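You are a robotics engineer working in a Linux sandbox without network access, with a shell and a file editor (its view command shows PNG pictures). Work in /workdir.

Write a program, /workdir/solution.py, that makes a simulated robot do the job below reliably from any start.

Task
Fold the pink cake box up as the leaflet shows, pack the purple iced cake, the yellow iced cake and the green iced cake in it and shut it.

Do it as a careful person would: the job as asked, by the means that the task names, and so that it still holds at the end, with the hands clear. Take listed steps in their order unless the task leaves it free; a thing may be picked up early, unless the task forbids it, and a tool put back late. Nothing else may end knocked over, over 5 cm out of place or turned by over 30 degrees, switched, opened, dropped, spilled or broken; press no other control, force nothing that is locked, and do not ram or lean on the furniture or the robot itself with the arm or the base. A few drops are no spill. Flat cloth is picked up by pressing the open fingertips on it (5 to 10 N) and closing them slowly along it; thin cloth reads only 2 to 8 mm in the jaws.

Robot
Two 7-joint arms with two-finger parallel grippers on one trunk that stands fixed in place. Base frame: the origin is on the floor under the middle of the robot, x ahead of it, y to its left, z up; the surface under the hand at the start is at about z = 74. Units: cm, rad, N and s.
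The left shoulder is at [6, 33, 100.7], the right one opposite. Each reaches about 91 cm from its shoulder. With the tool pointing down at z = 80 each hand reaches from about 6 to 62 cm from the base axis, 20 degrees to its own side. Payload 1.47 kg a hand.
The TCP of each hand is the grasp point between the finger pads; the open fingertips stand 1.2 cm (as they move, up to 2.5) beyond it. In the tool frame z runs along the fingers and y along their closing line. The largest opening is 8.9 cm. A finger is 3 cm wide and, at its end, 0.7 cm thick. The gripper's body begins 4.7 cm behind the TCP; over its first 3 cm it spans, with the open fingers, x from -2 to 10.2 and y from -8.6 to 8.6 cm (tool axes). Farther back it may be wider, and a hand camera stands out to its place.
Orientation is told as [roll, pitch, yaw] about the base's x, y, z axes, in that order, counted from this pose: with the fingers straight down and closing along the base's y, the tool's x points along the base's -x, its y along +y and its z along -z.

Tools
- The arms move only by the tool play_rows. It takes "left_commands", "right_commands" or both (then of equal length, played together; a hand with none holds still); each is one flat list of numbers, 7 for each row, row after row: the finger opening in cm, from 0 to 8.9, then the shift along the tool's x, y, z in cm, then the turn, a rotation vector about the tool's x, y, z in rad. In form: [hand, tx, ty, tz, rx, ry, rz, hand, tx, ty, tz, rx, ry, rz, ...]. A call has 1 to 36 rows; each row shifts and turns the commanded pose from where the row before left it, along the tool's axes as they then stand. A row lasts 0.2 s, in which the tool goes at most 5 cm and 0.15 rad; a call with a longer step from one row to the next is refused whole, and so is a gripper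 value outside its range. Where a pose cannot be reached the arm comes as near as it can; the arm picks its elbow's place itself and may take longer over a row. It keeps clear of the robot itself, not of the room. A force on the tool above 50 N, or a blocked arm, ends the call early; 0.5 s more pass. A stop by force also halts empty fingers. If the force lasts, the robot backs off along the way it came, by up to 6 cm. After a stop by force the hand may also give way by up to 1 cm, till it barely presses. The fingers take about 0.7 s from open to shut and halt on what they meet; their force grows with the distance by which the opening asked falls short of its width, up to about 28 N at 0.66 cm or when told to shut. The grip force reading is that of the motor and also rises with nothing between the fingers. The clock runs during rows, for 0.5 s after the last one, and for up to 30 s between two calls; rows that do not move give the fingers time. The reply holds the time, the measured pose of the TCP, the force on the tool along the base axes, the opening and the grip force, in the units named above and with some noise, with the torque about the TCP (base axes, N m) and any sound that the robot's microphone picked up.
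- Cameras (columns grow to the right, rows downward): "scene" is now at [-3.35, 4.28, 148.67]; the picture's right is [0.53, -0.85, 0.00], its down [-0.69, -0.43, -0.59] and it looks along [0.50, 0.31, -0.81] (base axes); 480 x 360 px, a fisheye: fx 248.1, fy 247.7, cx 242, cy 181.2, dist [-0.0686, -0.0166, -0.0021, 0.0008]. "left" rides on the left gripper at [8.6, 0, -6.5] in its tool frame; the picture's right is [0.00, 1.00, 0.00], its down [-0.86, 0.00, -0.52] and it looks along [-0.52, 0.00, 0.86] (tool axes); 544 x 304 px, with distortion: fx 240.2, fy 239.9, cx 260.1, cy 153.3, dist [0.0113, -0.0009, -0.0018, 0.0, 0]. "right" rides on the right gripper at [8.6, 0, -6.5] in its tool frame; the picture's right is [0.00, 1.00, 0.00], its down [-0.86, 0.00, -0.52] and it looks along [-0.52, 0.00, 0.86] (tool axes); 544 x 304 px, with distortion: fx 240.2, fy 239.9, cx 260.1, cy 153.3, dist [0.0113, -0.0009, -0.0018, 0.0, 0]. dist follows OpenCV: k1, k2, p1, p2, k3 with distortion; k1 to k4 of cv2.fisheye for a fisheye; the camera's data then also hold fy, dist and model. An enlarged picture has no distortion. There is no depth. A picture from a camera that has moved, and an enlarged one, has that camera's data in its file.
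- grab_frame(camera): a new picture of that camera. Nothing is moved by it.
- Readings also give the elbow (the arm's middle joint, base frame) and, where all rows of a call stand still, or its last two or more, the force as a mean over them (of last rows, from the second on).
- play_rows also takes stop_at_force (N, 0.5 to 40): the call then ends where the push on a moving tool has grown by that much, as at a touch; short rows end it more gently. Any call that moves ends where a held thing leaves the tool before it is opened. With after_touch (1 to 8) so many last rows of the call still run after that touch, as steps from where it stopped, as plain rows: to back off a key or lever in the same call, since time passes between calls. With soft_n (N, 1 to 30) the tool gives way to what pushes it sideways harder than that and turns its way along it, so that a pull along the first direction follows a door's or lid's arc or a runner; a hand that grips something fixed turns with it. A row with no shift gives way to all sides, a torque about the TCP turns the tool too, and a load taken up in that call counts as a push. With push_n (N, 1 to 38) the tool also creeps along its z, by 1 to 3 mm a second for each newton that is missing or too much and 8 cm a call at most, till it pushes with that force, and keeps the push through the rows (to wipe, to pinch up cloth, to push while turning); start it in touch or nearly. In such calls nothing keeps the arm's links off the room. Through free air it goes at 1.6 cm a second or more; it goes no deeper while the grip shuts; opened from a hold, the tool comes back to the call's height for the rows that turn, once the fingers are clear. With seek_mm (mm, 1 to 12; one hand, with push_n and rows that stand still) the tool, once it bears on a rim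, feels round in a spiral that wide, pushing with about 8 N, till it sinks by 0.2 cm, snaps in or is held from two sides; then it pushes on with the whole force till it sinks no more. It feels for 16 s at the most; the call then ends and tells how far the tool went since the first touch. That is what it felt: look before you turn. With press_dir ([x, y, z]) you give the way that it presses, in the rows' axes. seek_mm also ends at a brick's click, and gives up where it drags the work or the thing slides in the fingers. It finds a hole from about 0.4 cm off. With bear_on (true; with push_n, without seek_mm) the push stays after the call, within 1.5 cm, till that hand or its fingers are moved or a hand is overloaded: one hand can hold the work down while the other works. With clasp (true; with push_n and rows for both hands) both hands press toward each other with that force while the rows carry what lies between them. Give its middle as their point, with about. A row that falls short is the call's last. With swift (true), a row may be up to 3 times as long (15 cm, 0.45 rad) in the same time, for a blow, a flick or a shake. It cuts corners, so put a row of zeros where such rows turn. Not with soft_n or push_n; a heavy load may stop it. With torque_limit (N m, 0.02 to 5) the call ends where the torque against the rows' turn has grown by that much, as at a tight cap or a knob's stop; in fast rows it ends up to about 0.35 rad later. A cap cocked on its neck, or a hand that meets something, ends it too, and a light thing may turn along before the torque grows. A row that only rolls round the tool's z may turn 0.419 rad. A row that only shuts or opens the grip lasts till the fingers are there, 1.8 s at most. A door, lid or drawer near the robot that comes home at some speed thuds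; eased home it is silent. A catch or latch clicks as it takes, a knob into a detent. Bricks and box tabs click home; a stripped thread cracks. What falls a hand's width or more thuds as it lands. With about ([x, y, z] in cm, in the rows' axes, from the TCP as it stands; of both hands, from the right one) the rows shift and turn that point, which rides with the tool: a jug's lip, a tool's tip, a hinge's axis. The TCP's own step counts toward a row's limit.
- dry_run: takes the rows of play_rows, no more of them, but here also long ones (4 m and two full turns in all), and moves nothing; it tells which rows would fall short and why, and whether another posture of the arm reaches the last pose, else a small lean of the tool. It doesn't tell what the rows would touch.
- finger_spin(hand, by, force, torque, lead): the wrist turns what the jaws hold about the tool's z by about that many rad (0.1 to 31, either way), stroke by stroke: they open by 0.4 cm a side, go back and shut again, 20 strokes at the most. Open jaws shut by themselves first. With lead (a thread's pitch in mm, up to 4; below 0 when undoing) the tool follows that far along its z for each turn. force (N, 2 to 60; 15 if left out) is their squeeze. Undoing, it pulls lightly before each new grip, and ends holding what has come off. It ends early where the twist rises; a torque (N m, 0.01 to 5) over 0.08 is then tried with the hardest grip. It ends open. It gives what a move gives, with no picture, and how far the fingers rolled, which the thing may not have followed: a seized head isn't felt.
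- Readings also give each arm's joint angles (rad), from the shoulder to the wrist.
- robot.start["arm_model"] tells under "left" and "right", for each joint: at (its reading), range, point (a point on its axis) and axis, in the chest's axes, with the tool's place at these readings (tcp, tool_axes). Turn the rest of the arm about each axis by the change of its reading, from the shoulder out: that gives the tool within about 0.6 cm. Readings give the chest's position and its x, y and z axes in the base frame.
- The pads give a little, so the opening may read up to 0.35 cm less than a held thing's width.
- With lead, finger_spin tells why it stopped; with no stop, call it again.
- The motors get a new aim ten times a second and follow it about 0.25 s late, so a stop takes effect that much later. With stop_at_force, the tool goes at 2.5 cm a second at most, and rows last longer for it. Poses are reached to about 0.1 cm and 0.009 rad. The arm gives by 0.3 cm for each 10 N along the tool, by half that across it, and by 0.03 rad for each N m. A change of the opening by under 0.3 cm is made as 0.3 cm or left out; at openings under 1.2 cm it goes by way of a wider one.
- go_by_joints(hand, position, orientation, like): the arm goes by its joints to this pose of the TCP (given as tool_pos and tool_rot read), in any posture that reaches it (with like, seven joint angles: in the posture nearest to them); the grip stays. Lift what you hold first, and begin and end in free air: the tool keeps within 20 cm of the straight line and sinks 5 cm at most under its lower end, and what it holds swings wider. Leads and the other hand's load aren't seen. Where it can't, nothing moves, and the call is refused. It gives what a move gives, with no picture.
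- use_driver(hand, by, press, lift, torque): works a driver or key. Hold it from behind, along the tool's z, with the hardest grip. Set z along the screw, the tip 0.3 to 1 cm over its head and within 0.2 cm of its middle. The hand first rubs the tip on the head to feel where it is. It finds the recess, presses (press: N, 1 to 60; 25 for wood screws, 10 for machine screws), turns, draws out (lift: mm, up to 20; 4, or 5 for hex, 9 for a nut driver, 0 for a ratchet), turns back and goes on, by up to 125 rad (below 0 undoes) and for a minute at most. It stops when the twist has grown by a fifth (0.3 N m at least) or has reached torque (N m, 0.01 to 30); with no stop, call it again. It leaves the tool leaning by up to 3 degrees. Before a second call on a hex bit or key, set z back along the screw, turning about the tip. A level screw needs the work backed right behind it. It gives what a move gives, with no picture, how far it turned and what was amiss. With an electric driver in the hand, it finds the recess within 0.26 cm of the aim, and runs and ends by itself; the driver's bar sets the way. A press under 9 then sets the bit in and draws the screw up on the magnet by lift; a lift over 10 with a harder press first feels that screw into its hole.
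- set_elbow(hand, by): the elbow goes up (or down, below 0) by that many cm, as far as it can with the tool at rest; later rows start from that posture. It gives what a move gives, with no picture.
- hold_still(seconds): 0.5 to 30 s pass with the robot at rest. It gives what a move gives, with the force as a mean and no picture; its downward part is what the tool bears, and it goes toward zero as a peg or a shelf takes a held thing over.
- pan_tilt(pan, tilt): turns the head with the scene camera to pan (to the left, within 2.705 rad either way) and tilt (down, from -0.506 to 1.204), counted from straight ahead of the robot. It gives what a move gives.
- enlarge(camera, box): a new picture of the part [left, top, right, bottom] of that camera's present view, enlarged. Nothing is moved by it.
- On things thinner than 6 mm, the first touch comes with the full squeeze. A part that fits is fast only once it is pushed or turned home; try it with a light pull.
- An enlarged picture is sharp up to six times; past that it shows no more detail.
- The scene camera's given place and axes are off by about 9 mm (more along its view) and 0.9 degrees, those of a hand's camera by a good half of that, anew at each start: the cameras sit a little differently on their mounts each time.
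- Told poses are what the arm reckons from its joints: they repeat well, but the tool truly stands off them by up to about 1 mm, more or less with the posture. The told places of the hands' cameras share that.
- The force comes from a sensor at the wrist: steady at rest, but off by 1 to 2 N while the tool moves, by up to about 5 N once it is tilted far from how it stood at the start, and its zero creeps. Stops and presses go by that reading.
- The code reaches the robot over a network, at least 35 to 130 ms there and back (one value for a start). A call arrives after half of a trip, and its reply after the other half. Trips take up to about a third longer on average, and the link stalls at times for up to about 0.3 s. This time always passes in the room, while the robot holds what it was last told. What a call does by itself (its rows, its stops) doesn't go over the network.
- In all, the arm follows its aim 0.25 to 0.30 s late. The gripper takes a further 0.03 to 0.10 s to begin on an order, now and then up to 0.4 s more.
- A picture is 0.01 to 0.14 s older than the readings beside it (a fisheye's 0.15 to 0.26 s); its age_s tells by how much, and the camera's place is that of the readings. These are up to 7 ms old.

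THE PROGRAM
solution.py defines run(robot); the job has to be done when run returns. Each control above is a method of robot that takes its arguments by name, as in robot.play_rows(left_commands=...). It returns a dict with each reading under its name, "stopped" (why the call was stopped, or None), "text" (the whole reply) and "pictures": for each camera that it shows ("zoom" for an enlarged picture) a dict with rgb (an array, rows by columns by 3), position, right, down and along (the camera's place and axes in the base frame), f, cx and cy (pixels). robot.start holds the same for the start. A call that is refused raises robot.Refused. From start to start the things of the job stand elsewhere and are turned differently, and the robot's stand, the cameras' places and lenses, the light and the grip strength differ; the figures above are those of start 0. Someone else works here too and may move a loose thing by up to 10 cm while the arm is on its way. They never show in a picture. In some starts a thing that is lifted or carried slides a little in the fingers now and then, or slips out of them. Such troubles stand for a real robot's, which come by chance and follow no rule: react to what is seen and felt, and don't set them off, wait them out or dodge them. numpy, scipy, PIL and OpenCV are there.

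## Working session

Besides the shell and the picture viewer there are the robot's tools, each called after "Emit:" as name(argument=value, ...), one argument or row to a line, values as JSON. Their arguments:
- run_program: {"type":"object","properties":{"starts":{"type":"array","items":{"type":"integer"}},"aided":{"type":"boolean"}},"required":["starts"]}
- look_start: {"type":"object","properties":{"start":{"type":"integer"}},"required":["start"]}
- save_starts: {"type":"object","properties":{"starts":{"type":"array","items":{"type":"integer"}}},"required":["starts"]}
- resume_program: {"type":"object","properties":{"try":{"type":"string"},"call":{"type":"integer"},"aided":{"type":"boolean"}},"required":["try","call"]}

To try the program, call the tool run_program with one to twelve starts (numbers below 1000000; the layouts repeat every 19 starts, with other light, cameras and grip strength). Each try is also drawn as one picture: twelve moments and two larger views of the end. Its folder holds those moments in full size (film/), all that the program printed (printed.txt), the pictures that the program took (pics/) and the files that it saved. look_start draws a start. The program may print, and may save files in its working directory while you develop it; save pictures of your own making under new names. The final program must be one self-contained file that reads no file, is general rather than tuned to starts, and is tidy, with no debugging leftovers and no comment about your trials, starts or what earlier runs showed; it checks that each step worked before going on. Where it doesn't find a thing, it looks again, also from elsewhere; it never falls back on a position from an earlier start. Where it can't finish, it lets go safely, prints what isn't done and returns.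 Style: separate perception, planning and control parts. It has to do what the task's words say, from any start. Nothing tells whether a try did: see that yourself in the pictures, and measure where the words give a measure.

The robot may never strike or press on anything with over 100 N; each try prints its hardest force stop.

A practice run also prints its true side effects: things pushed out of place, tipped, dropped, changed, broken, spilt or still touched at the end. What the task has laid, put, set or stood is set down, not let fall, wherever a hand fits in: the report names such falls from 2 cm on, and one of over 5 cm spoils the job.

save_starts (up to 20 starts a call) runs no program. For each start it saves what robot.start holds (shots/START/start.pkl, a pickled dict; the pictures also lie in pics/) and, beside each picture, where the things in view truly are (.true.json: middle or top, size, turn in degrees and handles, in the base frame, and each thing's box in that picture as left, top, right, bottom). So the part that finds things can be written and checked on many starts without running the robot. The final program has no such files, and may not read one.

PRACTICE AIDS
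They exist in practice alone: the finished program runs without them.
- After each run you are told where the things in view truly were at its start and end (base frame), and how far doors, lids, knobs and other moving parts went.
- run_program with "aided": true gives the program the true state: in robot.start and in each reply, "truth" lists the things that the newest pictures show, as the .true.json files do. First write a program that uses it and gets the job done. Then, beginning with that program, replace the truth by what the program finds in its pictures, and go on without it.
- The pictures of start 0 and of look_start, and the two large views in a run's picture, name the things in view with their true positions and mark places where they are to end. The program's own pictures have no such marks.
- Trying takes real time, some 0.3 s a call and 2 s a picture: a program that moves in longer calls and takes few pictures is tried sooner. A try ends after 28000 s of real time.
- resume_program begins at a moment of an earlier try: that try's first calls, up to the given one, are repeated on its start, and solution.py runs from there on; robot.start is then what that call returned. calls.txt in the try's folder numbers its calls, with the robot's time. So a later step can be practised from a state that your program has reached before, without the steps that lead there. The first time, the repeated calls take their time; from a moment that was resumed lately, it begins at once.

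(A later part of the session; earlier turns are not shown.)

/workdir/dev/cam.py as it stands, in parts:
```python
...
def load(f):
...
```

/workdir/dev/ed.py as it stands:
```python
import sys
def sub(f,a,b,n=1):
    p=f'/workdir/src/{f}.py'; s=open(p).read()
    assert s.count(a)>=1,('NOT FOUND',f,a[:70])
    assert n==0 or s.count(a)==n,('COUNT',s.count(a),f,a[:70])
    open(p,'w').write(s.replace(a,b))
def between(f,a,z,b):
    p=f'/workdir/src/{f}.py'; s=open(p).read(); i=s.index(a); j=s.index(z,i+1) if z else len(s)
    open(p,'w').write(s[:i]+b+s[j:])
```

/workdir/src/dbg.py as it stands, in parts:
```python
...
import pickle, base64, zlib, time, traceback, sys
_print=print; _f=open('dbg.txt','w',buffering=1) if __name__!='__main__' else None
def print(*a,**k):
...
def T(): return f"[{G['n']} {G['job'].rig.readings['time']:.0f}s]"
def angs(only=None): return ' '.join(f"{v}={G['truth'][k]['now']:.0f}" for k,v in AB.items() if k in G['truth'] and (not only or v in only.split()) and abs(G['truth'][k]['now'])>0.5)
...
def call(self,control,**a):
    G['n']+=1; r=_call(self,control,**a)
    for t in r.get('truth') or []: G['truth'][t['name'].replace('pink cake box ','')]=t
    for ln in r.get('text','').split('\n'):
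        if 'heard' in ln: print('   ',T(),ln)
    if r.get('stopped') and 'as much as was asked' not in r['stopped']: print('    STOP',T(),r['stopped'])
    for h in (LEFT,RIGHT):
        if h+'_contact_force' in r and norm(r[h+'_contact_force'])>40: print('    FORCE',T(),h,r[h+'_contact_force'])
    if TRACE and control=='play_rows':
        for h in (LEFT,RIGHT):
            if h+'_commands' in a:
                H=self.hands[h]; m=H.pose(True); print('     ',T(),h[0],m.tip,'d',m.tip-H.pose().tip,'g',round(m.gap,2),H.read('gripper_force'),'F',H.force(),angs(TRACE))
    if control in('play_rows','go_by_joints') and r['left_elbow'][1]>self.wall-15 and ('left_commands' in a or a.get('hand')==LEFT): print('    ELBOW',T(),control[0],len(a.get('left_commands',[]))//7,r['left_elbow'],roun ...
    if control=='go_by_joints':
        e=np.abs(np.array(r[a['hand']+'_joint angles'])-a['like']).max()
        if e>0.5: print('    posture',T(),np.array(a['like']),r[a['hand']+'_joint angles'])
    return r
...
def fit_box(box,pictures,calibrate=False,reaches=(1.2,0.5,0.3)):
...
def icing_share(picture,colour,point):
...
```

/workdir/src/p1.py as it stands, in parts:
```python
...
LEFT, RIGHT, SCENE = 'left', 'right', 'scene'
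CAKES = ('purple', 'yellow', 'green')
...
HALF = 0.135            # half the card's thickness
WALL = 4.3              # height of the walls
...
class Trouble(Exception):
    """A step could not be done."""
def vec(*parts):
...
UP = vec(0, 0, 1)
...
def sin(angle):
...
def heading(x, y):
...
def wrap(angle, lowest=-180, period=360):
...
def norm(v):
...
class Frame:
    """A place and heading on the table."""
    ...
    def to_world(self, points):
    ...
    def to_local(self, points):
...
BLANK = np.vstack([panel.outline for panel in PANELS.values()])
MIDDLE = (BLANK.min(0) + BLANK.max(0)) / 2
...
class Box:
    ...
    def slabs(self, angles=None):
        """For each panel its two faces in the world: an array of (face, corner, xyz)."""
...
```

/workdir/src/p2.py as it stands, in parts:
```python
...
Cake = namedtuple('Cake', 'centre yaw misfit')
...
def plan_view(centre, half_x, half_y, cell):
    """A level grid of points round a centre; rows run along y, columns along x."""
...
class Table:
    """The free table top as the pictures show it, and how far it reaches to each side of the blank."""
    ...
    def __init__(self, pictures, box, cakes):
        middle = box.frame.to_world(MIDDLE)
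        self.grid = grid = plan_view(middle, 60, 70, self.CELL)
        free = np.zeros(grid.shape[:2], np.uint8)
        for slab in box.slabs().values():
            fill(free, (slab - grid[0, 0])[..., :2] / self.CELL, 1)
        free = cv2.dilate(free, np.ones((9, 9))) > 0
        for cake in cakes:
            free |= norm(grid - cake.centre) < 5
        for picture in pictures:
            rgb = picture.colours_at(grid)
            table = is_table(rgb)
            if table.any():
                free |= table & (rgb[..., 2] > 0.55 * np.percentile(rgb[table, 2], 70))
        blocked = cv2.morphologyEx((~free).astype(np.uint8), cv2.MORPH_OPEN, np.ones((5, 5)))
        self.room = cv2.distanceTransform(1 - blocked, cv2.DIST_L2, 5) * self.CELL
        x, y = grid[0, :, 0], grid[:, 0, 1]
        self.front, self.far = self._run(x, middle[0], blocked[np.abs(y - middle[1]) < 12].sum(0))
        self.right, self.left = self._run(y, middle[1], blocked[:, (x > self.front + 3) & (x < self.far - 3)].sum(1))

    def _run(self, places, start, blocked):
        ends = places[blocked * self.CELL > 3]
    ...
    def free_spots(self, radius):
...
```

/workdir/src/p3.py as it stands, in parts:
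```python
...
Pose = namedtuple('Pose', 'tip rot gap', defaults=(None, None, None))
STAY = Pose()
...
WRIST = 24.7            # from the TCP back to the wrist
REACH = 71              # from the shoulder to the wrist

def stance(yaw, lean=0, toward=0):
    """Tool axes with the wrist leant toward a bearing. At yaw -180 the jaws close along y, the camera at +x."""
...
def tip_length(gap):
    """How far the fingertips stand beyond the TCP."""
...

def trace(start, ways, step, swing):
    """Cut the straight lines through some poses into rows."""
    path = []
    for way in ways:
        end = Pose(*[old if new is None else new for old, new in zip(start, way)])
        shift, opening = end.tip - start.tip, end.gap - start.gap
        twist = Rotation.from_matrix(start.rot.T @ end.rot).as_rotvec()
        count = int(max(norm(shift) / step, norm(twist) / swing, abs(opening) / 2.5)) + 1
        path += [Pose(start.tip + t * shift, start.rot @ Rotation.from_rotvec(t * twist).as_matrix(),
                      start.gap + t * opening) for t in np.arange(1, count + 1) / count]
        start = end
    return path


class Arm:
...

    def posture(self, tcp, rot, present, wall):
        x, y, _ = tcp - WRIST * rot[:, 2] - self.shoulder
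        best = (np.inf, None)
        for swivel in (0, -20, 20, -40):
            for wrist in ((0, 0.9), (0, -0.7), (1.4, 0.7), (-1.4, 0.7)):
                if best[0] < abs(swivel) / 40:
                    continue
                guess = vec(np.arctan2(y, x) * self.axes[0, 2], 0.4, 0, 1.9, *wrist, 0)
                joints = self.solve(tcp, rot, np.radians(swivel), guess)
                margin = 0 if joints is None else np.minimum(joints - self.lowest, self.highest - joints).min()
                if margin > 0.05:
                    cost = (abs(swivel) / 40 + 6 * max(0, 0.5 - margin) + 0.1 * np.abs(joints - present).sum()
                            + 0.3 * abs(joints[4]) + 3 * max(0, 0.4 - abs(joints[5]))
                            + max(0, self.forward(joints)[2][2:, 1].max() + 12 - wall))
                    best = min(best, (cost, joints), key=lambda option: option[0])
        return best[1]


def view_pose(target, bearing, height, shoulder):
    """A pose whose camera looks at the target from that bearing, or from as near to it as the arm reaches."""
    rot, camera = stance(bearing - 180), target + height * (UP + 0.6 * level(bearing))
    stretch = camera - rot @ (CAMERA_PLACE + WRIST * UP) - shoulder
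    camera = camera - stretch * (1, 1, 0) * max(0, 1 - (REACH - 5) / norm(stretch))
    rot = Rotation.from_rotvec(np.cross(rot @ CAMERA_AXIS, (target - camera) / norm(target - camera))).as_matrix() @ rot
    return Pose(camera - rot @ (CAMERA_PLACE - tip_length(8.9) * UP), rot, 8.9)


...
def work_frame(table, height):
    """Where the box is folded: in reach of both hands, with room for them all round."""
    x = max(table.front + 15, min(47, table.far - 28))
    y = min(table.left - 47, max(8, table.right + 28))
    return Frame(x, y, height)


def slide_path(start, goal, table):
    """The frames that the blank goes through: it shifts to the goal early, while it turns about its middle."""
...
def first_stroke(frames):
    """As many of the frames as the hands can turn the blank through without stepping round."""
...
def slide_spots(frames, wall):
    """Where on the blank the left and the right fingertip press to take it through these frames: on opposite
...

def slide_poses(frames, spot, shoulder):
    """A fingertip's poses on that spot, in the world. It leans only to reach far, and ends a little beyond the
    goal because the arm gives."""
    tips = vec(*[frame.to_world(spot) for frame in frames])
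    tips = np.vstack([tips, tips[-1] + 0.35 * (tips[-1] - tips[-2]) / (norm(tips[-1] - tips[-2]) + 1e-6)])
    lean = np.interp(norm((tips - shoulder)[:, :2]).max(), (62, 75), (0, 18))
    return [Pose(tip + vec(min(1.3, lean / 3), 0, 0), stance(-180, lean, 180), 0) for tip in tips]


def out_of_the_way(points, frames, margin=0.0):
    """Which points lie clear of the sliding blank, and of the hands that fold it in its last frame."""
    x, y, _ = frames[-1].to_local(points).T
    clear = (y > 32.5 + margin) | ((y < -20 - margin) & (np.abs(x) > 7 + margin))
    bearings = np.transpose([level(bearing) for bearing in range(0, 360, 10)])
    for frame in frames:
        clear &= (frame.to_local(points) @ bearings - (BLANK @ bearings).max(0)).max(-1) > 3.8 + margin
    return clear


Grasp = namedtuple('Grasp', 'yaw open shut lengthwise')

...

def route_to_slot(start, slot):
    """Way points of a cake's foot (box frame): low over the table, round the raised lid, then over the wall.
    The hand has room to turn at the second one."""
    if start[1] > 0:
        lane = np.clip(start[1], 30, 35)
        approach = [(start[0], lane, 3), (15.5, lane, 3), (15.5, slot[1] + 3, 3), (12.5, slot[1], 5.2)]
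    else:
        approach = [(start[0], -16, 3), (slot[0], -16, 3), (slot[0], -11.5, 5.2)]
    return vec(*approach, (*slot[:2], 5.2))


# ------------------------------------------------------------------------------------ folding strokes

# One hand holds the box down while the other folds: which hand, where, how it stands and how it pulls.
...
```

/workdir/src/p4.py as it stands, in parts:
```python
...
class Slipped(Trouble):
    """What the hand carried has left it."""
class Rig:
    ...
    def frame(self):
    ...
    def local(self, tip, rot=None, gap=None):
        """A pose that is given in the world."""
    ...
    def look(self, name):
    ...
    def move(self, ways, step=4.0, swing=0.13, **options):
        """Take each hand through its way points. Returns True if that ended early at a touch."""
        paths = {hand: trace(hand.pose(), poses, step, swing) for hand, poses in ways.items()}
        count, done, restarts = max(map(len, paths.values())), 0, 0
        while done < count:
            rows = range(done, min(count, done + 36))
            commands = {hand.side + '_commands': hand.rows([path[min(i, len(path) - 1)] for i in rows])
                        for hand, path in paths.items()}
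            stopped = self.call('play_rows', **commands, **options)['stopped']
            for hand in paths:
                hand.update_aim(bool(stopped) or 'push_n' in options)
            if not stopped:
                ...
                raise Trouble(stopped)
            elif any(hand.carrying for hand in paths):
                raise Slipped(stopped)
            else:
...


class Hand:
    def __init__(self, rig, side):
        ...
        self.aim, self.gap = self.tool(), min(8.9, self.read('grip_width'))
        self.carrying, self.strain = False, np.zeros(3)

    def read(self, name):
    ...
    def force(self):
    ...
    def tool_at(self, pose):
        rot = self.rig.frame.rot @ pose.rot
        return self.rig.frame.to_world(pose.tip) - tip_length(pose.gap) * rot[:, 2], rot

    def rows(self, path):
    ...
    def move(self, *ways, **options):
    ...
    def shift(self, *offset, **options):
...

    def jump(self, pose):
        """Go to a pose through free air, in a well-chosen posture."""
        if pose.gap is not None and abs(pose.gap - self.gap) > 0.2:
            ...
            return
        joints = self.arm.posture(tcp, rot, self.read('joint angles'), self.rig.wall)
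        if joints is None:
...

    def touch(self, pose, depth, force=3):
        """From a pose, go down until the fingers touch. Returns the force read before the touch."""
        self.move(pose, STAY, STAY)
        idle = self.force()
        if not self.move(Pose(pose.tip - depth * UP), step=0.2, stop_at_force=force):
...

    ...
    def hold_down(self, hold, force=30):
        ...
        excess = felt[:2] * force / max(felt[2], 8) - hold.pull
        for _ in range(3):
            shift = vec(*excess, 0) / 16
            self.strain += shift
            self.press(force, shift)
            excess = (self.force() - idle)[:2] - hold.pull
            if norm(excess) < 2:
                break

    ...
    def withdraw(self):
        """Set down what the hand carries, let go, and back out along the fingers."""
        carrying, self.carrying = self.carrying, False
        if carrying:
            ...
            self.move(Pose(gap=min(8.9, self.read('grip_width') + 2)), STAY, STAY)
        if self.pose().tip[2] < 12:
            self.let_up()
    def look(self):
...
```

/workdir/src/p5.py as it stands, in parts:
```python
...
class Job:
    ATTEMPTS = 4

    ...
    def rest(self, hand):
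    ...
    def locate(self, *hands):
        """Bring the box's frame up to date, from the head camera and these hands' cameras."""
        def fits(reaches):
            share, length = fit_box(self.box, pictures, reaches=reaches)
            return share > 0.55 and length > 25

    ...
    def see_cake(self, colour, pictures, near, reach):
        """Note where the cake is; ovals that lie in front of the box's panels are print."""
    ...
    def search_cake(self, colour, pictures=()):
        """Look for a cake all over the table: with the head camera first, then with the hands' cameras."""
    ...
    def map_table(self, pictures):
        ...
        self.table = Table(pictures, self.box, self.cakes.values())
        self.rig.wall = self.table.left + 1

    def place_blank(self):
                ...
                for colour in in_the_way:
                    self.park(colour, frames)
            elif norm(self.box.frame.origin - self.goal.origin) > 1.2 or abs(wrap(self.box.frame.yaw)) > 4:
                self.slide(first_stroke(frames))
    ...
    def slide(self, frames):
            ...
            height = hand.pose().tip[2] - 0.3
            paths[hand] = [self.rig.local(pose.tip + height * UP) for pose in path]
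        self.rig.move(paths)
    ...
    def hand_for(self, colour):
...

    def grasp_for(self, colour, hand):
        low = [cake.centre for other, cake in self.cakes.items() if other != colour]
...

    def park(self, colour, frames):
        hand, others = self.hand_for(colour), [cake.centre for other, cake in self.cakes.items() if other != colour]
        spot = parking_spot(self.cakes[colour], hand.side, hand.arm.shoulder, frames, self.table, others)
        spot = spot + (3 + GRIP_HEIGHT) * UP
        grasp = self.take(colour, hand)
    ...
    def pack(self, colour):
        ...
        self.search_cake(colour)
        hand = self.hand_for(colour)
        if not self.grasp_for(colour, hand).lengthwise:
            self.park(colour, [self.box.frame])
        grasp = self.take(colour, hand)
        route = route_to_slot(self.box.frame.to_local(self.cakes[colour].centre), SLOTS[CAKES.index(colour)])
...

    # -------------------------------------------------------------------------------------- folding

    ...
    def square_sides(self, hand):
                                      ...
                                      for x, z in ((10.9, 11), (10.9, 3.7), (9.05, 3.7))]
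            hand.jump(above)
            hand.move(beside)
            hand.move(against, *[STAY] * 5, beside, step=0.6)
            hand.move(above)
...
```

View /tmp/a.png

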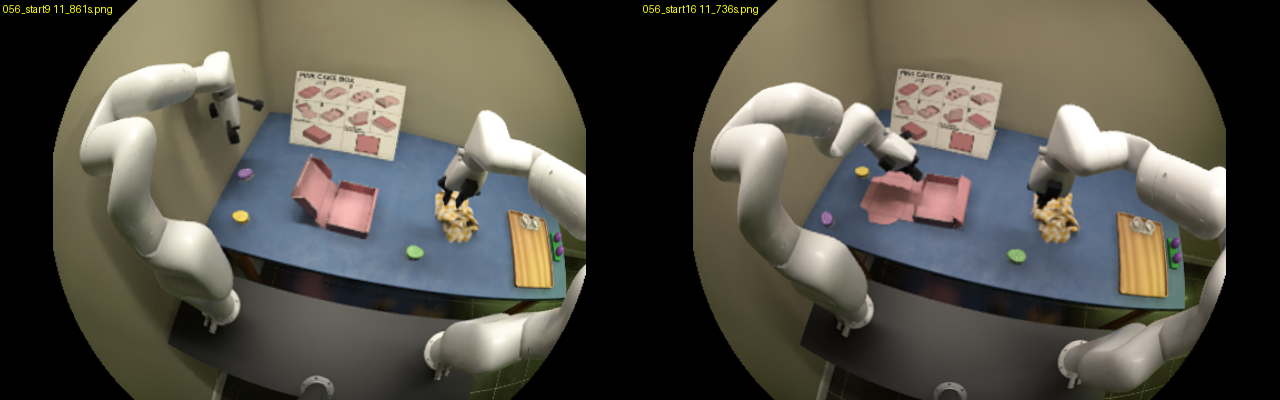

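```bash
cd /workdir; python3 - <<'E'
import sys; sys.path.insert(0,'dev')
from ed import *
sub('p3',"REACH = 71              # from the shoulder to the wrist","REACH = 69.5            # from the shoulder to the wrist")
sub('p3','''def trace(start, ways, step, swing):''','''def wrist(pose):
    return pose.tip - (tip_length(pose.gap) + WRIST) * pose.rot[:, 2]


def within_reach(pose, shoulder):
    """The pose, leant about its tip toward the shoulder as far as the arm's length asks."""
    for _ in range(4):
        stretch = wrist(pose) - shoulder
        axis = np.cross(pose.rot[:, 2], stretch) / norm(stretch) * max(0, norm(stretch) - REACH) / WRIST
        pose = pose._replace(rot=Rotation.from_rotvec(axis).as_matrix() @ pose.rot)
    return pose


def trace(start, ways, step, swing):''')
sub('p3',"def posture(self, tcp, rot, present, wall):\n","def posture(self, tcp, rot, present, wall, may_flip):\n")
sub('p3',"for wrist in ((0, 0.9), (0, -0.7), (1.4, 0.7), (-1.4, 0.7)):","for bend in ((0, 0.9), (0, -0.7), (1.4, 0.7), (-1.4, 0.7)):")
sub('p3',"0, 1.9, *wrist, 0)","0, 1.9, *bend, 0)")
sub('p3',"if margin > 0.05:","if margin > 0.05 and (may_flip or joints[5] > 0):")
sub('p3',"(REACH - 5) / norm(stretch)","(REACH - 3.5) / norm(stretch)")
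sub('p3',"""    x = max(table.front + 15, min(47, table.far - 28))
    y = min(table.left - 47, max(8, table.right + 28))
""","""    y = min(table.left - 47, max(8, table.right + 28))
    x = max(table.front + 15, min(47, table.far - 28, 54 - 0.6 * y))
""")
between('p3',"def slide_poses(","def out_of_the_way",'''def slide_poses(frames, spot, shoulder):
    """A fingertip's poses on that spot, in the world. It turns with the blank, and ends a little beyond the goal
    because the arm gives."""
    farthest = max(frames, key=lambda frame: norm(frame.to_world(spot) - shoulder))
    upright = Pose(farthest.to_world(spot), stance(farthest.yaw - frames[len(frames) // 2].yaw - 180), 0)
    rot = farthest.rot.T @ within_reach(upright, shoulder).rot
    spot = spot + np.clip(12 * rot[:, 2], -1, 1) * (1, 1, 0)
    poses = [Pose(frame.to_world(spot), frame.rot @ rot, 0) for frame in frames]
    last_step = poses[-1].tip - poses[-2].tip
    return poses + [Pose(poses[-1].tip + 0.3 * last_step / (norm(last_step) + 1e-6), poses[-1].rot, 0)]


''')
between('p3',"Grasp = namedtuple(","def route_to_slot",'''# --------------------------------------------------------------------------------- carrying the cakes

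SLOTS = (vec(-4.8, 0.6, 2 * HALF), vec(0, 0.6, 2 * HALF), vec(4.8, 0.6, 2 * HALF))
CARRY = 3.0             # height of a carried cake's foot


class Grasp(namedtuple('Grasp', 'yaw lean lengthwise')):
    """A way to hold a cake: by its ends or by its sides, with the hand leant away from its camera."""

    @property
    def shut(self):
        return 5.4 if self.lengthwise else 3.75

    @property
    def height(self):
        return max(0.6, 0.3 + 1.5 * abs(sin(self.lean)))

    @property
    def fits_tray(self):
        return self.lengthwise and not self.lean

    def at(self, foot):
        return Pose(foot + self.height * UP, stance(self.yaw, self.lean, self.yaw), self.shut + 2.6)


class Surroundings:
    """What a hand at a cake has to keep clear of: wall, leaflet, low points and high ones, all in the world."""
    BODY = vec(*[(x, y * side, -7.2) for x, y in ((10.2, 1.6), (2, 8.6), (-2, 8.6)) for side in (-1, 1)], (-6, 0, -15))

    def __init__(self, table, shoulder, low, high):
        self.table, self.shoulder, self.low, self.high = table, shoulder, low, high

    def room(self, pose):
        fingers = pose.tip + vec(*[(x, y * (pose.gap / 2 + 0.8), 0) for x in (-1.5, 1.5) for y in (-1, 1)]) @ pose.rot.T
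        body, stretch = pose.tip + self.BODY @ pose.rot.T, wrist(pose) + CARRY * UP - self.shoulder
        forearm = wrist(pose) - 7.6 * stretch / norm(stretch)
        rooms = [self.table.wall - body[:, 1].max(), self.table.wall - 10.5 - forearm[1],
                 self.table.far - body[:, 0].max(), REACH + 1 - norm(stretch)]
        rooms += [norm((fingers - point)[:, :2]).min() - radius for point, radius in self.low]
        rooms += [norm((np.vstack([body, fingers]) - point)[:, :2]).min() - 1.5 for point in self.high]
        return min(rooms)

    def grasp(self, cake):
        """Take the cake by its ends with an upright hand if there is room for that."""
        def merit(grasp):
            return (min(self.room(grasp.at(cake.centre)), 1.5) + 0.7 * grasp.lengthwise - abs(grasp.lean) / 40
                    - abs(grasp.yaw + 180) / 1000)

        forearm = heading(*(cake.centre - self.shoulder)[:2])
        bearings = [wrap(cake.yaw + 90 * quarter) for quarter in range(4)]
        return max((Grasp(bearing - 180, lean, bool(quarter % 2)) for quarter, bearing in enumerate(bearings)
                    for lean in (0, -12, 12, 24, 36) if abs(wrap(bearing - forearm)) < 150), key=merit)

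    def parking_spot(self, cake, grasp, frames):
        """The nearest free spot on this hand's side of the box, from which the cake can go straight to the tray."""
        spots = self.table.free_spots(6)
        spots = spots[out_of_the_way(spots, frames, 1.5) & (frames[-1].to_local(spots)[:, 1] * self.shoulder[1] > 0)]
        for spot in spots[np.argsort(norm(spots - cake.centre))]:
            if all(norm(spot - point) > 5 + radius for point, radius in self.low) and self.room(grasp.at(spot)) > 1:
                later = self.grasp(cake._replace(centre=spot))
                if later.fits_tray and self.room(later.at(spot)) > 1.7:
                    return spot
        raise Trouble('there is no free spot for a cake')


''')
between('p3',"def route_to_slot(","# ------------------------------------------------------------------------------------ folding",'''def route_to_slot(start, slot):
    """Way points of a cake's foot (box frame): low over the table, round the raised lid, then over the wall.
    The hand has room to turn at the second one."""
    over = WALL + 0.9
    if start[1] > 0:
        lane = np.clip(start[1], 30, 35)
        approach = [(start[0], lane, CARRY), (15.5, lane, CARRY), (15.5, slot[1] + 3, CARRY), (12.5, slot[1], over)]
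    else:
        approach = [(start[0], -16, CARRY), (slot[0], -16, CARRY), (slot[0], -11.5, over)]
    return vec(*approach, (*slot[:2], over))


''')
sub('p2',"self.right, self.left = self._run(y, middle[1], blocked[:, (x > self.front + 3) & (x < self.far - 3)].sum(1))\n",
 "self.right, self.left = self._run(y, middle[1], blocked[:, (x > self.front + 3) & (x < self.far - 3)].sum(1))\n        self.wall = self.left + 1\n")
sub('p5',"self.rig.wall = self.table.left + 1","self.rig.wall = self.table.wall")
# control
sub('p4',"""        rot = self.rig.frame.rot @ pose.rot
        return self.rig.frame.to_world(pose.tip) - tip_length(pose.gap) * rot[:, 2], rot
""","""        frame = self.rig.frame
        tip, rot, gap = within_reach(Pose(frame.to_world(pose.tip), frame.rot @ pose.rot, pose.gap), self.arm.shoulder)
        return tip - tip_length(gap) * rot[:, 2], rot
""")
sub('p4','''    def jump(self, pose):
        """Go to a pose through free air, in a well-chosen posture."""''','''    def jump(self, pose, may_flip=True):
        """Go to a pose through free air, in a well-chosen posture. A flipped wrist cannot be stood upright."""''')
sub('p4',"self.read('joint angles'), self.rig.wall)","self.read('joint angles'), self.rig.wall, may_flip)")
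sub('p4',"self.carrying, self.strain = False, np.zeros(3)","self.grasp, self.strain = None, np.zeros(3)")
sub('p4',"any(hand.carrying for hand in paths)","any(hand.grasp for hand in paths)")
sub('p4','''        self.move(pose, STAY, STAY)
        idle = self.force()''','''        self.come_down(pose, STAY, STAY)
        idle = self.force()''')
sub('p4','''    def touch(self, pose, depth, force=3):''','''    def come_down(self, *ways, force=6):
        if self.move(*ways, step=0.5, stop_at_force=force):
            raise Trouble(f'the {self.side} hand came down on something')

    def touch(self, pose, depth, force=3):''')
between('p4',"        carrying, self.carrying = self.carrying, False","        if self.pose().tip[2] < 12",'''        grasp, self.grasp = self.grasp, None
        if grasp and self.read('gripper_force') > 0.4:
            self.move(Pose(self.pose().tip * (1, 1, 0) + grasp.height * UP), step=0.3, stop_at_force=3)
        if grasp or (self.read('gripper_force') > 5 and self.read('grip_width') > 0.2):
            self.move(Pose(gap=min(8.9, self.read('grip_width') + 2)), STAY, STAY)
''')
# job
sub('p5',"ATTEMPTS = 4","ATTEMPTS = 6")
sub('p5',"""            share, length = fit_box(self.box, pictures, reaches=reaches)
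            return""","""            for _ in range(3):
                before = self.box.frame
                share, length = fit_box(self.box, pictures, reaches=reaches)
                if norm(before.to_world(BLANK) - self.box.frame.to_world(BLANK)).max() < 0.4:
                    break
            return""")
sub('p5',"        hand.jump(above)\n        self.locate(hand)\n        hand.move(approach[0])","        hand.jump(above, may_flip=False)\n        self.locate(hand)\n        hand.move(approach[0])")
between('p5',"    def grasp_for(self, colour, hand):","    # -------------------------------------------------------------------------------------- folding",'''    def surroundings(self, colour, hand):
        low = [(cake.centre, 3) for other, cake in self.cakes.items() if other != colour]
        corners = np.concatenate([slab[0] for slab in self.box.slabs().values()])
        high = corners[corners[:, 2] > self.box.frame.origin[2] + 6]
        return Surroundings(self.table, hand.arm.shoulder, low, high)

    def take(self, colour, hand):
        """Look at the cake from just above it, grip it gently and lift it."""
        for _ in range(6):
            expected = self.cakes[colour]
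            grasp = self.surroundings(colour, hand).grasp(expected)
            hand.jump(self.rig.local(*grasp.at(expected.centre + 8.5 * UP)))
            if not self.see_cake(colour, [hand.look()], expected.centre, 15):
                self.rest(hand)
                self.search_cake(colour)
                continue
            foot, twist = self.cakes[colour].centre, wrap(self.cakes[colour].yaw - expected.yaw, -90, 180)
            if norm(foot - expected.centre) > 1.5 or abs(twist) > 20:
                continue
            grasp = grasp._replace(yaw=grasp.yaw + twist)
            hand.move(self.rig.local(*grasp.at(foot + CARRY * UP)), STAY)
            hand.come_down(self.rig.local(*grasp.at(foot)), force=4)
            if icing_share(hand.look(), colour, foot) < 0.4:
                hand.shift(0, 0, 8.5)
                continue
            hand.move(Pose(gap=grasp.shut), STAY, STAY, STAY)
            hand.grasp = grasp
            hand.shift(0, 0, CARRY, step=1.5)
            return self.check_held(colour, hand)
        raise Trouble(f'the {colour} cake does not keep still')

    def check_held(self, colour, hand):
        foot = self.box.frame.to_world(hand.pose().tip) - hand.grasp.height * UP
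        if icing_share(hand.look(), colour, foot) < 0.4:
            raise Slipped(f'the {colour} cake is not in the hand')

    def carry(self, hand, *feet, step=2.5):
        hand.move(*[Pose(foot + hand.grasp.height * UP) for foot in feet], step=step)

    def set_down(self, colour, hand, foot):
        """Lower the cake to that place in the box's frame, let go, and see that it stands there."""
        self.check_held(colour, hand)
        self.carry(hand, foot + 0.05 * UP, step=1.2)
        grasp, hand.grasp = hand.grasp, None
        hand.move(Pose(gap=grasp.shut + 1.6), STAY, STAY, Pose(foot + 9 * UP))
        self.cakes[colour] = self.cakes[colour]._replace(centre=self.box.frame.to_world(foot * (1, 1, 0)))
        if icing_share(hand.look(), colour, self.box.frame.to_world(foot)) < 0.4:
            raise Slipped(f'the {colour} cake is not where it was put')

    def park(self, colour, frames):
        hand = self.hand_for(colour)
        self.take(colour, hand)
        spot = self.surroundings(colour, hand).parking_spot(self.cakes[colour], hand.grasp, frames)
        foot = self.box.frame.to_local(spot)
        self.carry(hand, foot + CARRY * UP)
        self.set_down(colour, hand, foot)

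    def pack(self, colour):
        for hand in (self.left, self.right):
            self.rest(hand)
        self.locate(self.right)
        self.search_cake(colour)
        hand, slot = self.hand_for(colour), SLOTS[CAKES.index(colour)]
        self.take(colour, hand)
        if not hand.grasp.fits_tray:
            self.park(colour, hand, [self.box.frame])
            self.take(colour, hand)
        if not hand.grasp.fits_tray:
            raise Trouble('there is no room to take it by its ends')
        route = route_to_slot(self.box.frame.to_local(self.cakes[colour].centre), slot)
        self.carry(hand, *route[:2])
        hand.jump(hand.pose()._replace(rot=stance(-180)))
        self.carry(hand, *route[2:])
        self.set_down(colour, hand, slot)
        hand.move(*[Pose(point * (1, 1, 0) + 12 * UP) for point in route[:0:-1]])

''')
sub('p5','''    def park(self, colour, frames):
        hand = self.hand_for(colour)
        self.take(colour, hand)
''','''    def park(self, colour, hand, frames):
        """Set the held cake down out of the way."""
''')
sub('p5',"""                    self.park(colour, frames)
""","""                    hand = self.hand_for(colour)
                    self.take(colour, hand)
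                    self.park(colour, hand, frames)
""")
sub('p5',"paths[hand] = [self.rig.local(pose.tip + height * UP) for pose in path]","paths[hand] = [self.rig.local(pose.tip + height * UP, pose.rot) for pose in path]")
# debug: always trace to a file
sub('dbg',"if TRACE and control=='play_rows':","if control=='play_rows':")
sub('dbg',"print('     ',T(),h[0],m.tip,'d',m.tip-H.pose().tip,'g',round(m.gap,2),H.read('gripper_force'),'F',H.force(),angs(TRACE))",
 "_print(T(),h[0],len(a[h+'_commands'])//7,m.tip,'d',m.tip-H.pose().tip,'g',round(m.gap,2),H.read('gripper_force'),'F',H.force(),'|',angs(TRACE),'|',np.array(H.read('joint angles')),H.read('elbow'),file=_t)")
sub('dbg',"_print=print; ","_print=print; _t=open('trace.txt','w',buffering=1) if __name__!='__main__' else None; ")
sub('dbg',"r['left_elbow'][1]>self.wall-15","r['left_elbow'][1]>self.wall-13")
E
grep -n "GRIP_HEIGHT\|carrying\|plan_grasp\|hand_room" src/*.py
cat > /tmp/t5.py <<'E'
exec(open('/workdir/dev/logs.py').read())
import json
EY={0:(35,60),1:(35,60),3:(25,55),13:(25,55),5:(30,55),7:(35,55),9:(25,50),17:(25,50),18:(25,50),11:(30,60),12:(20,55),14:(25,60),15:(35,50),16:(25,65)}
SH={LEFT:vec(6,33,100.7),RIGHT:vec(6,-33,100.7)}
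rng=np.random.default_rng(0)
for k in range(19):
    E,YL=EY.get(k,(30,50)); T={}
    for c in('scene','left','right'):
        for t in json.load(open(f'/workdir/shots/{k}/pics/000_{c}.true.json'))['things']: T.setdefault(t['name'],t)
    b=T['pink cake box']; f=Frame(*b['centre'][:2],74,b['yaw']); t=Table.__new__(Table); t.front,t.far,t.right,t.left=E-.4,E+48,YL-76.4,YL-.7; t.wall=t.left+1
    g=t.grid=plan_view(f.to_world(MIDDLE),60,70,.25); x,y=g[...,0],g[...,1]
    bl=(x<t.front)|(y>t.left)|((x>t.far)&(y>YL-50)&(y<YL-12))|(x>E+58)|((x>E+17)&(x<E+42)&(y<t.right)&(y>YL-95)); t.room=cv2.distanceTransform((~bl).astype('u1'),cv2.DIST_L2,5)*.25
    cakes={c:Cake(vec(*T[c+' iced cake']['centre'][:2],74),T[c+' iced cake']['yaw'],0) for c in CAKES}
    goal=work_frame(t,74); fr=slide_path(f,goal,t); out=f'{k} goal {goal.origin[:2].round()} n={len(fr)}'; t0=time.time()
    def one(c,frames):
        side=LEFT if cakes[c].centre[1]>frames[0].to_world(MIDDLE)[1] else RIGHT
        S=Surroundings(t,SH[side],[(v.centre,3) for o,v in cakes.items() if o!=c],[]); return S,S.grasp(cakes[c])
    for c in CAKES:
        S,gr=one(c,fr)
        out+=f' | {c[0]} {gr.yaw+180:.0f}/{gr.lean}{"L" if gr.lengthwise else "S"} {S.room(gr.at(cakes[c].centre)):.1f}'
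        if not out_of_the_way(cakes[c].centre,fr) or not gr.fits_tray:
            try: s=S.parking_spot(cakes[c],gr,fr); cakes[c]=cakes[c]._replace(centre=s); out+=f' -> {goal.to_local(s)[:2].round()}'
            except Trouble: out+=' NO SPOT'
    out+=' '+''.join('+' if one(c,[goal])[1].fits_tray else '-' for c in CAKES)
    st=first_stroke(fr); sp=slide_spots(st,t.wall); out+=' '+str([round(np.degrees(np.arccos(-slide_poses(st,sp[s],SH[s])[0].rot[2,2]))) for s in sp])
    print(out,round(time.time()-t0,1))
E
python3 /tmp/t5.py
```

```text
src/p3.py:180:# --------------------------------------------------------------------------------- carrying the cakes
0 goal [50. 12.] n=30 | p 49/0L 5.2 | y 54/0L 1.9 | g 58/12L 5.0 -> [ 14. -22.] +++ [0, 0] 0.1
1 goal [50. 12.] n=35 | p 36/0L 3.2 | y 51/0L 4.1 -> [13. 34.] | g -39/0L 19.4 -> [ -9. -22.] +++ [0, 0] 0.1
2 goal [47.  2.] n=30 | p 27/0L 1.4 | y -98/0L 1.9 | g -49/0L 25.5 -> [ -9. -22.] +++ [0, 0] 0.1
3 goal [45.  7.] n=33 | p -66/0L 4.0 | y -88/0L 7.7 -> [ 9. 35.] | g 37/0L 19.1 -> [ -9. -22.] +++ [0, 0] 0.1
4 goal [47.  2.] n=34 | p 62/0L 2.8 -> [-6. 35.] | y 48/0L 2.8 -> [ 4. 35.] | g -77/0L 24.5 -> [ -9. -22.] +++ [0, 0] 0.1
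5 goal [47.  7.] n=37 | p -64/-12L 1.2 -> [20. 36.] | y -29/0L 5.6 | g 19/0L 9.2 -> [ 12. -22.] +++ [0, 0] 0.1
6 goal [47.  2.] n=56 | p -56/0L 1.8 | y 22/12L 1.2 -> [18. 34.] | g -79/0L 25.4 -> [ -9. -22.] +++ [0, 0] 0.2
7 goal [50.  7.] n=27 | p 44/0L 4.8 -> [11. 35.] | y -122/-12L 2.3 -> [ 1. 36.] | g 54/0L 10.2 -> [  9. -22.] +++ [0, 0] 0.1
8 goal [47.  2.] n=37 | p 14/0L 2.6 | y -84/0L 4.9 | g 37/0L 22.8 -> [ -9. -22.] +++ [0, 0] 0.0
9 goal [45.  2.] n=41 | p -58/-12S 2.1 -> [-1. 36.] | y 1/0L 6.1 -> [-14.  34.] | g 3/0L 27.4 -> [ -9. -22.] +++ [0, 0] 0.2
10 goal [47.  2.] n=30 | p -56/0L 3.3 | y -64/-12L 3.7 -> [11. 36.] | g 70/0L 15.3 -> [  9. -22.] +++ [0, 0] 0.1
11 goal [47. 12.] n=36 | p 73/0L 2.0 | y 29/0L 4.6 | g 80/0L 16.9 -> [ -9. -22.] +++ [0, 0] 0.0
12 goal [40.  7.] n=45 | p -53/0L 2.0 | y 76/0L 7.5 -> [10. 35.] | g 65/0L 26.4 -> [ -9. -22.] +++ [0, 0] 0.1
13 goal [45.  7.] n=27 | p -91/-12L 4.9 -> [-12.  38.] | y 13/0L 2.3 | g -78/0L 24.9 -> [ -9. -22.] +++ [0, 0] 0.1
14 goal [45. 12.] n=31 | p -73/-12S 4.9 -> [-5. 38.] | y -49/0L 5.9 | g 40/0L 21.2 -> [ -9. -22.] +++ [0, 0] 0.1
15 goal [50.  2.] n=43 | p -50/-12L 3.6 -> [ 3. 36.] | y -64/-12S 2.7 -> [-9. 37.] | g 12/0L 2.0 -> [ 19. -22.] +++ [0, 0] 0.2
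16 goal [44. 17.] n=40 | p -36/0L 2.5 | y 37/0L 8.3 -> [ 9. 34.] | g -77/0L 15.4 -> [ -9. -22.] +++ [0, 0] 0.1
17 goal [45.  2.] n=27 | p -32/0L 1.9 | y 8/0S 3.4 -> [-11.  35.] | g 72/0L 9.8 -> [  9. -22.] +++ [0, 0] 0.1
18 goal [45.  2.] n=28 | p 39/0L 4.2 -> [ 3. 35.] | y -82/-12S 2.7 -> [-6. 37.] | g -84/0L 13.5 -> [  9. -22.] +++ [0, 0] 0.1
```

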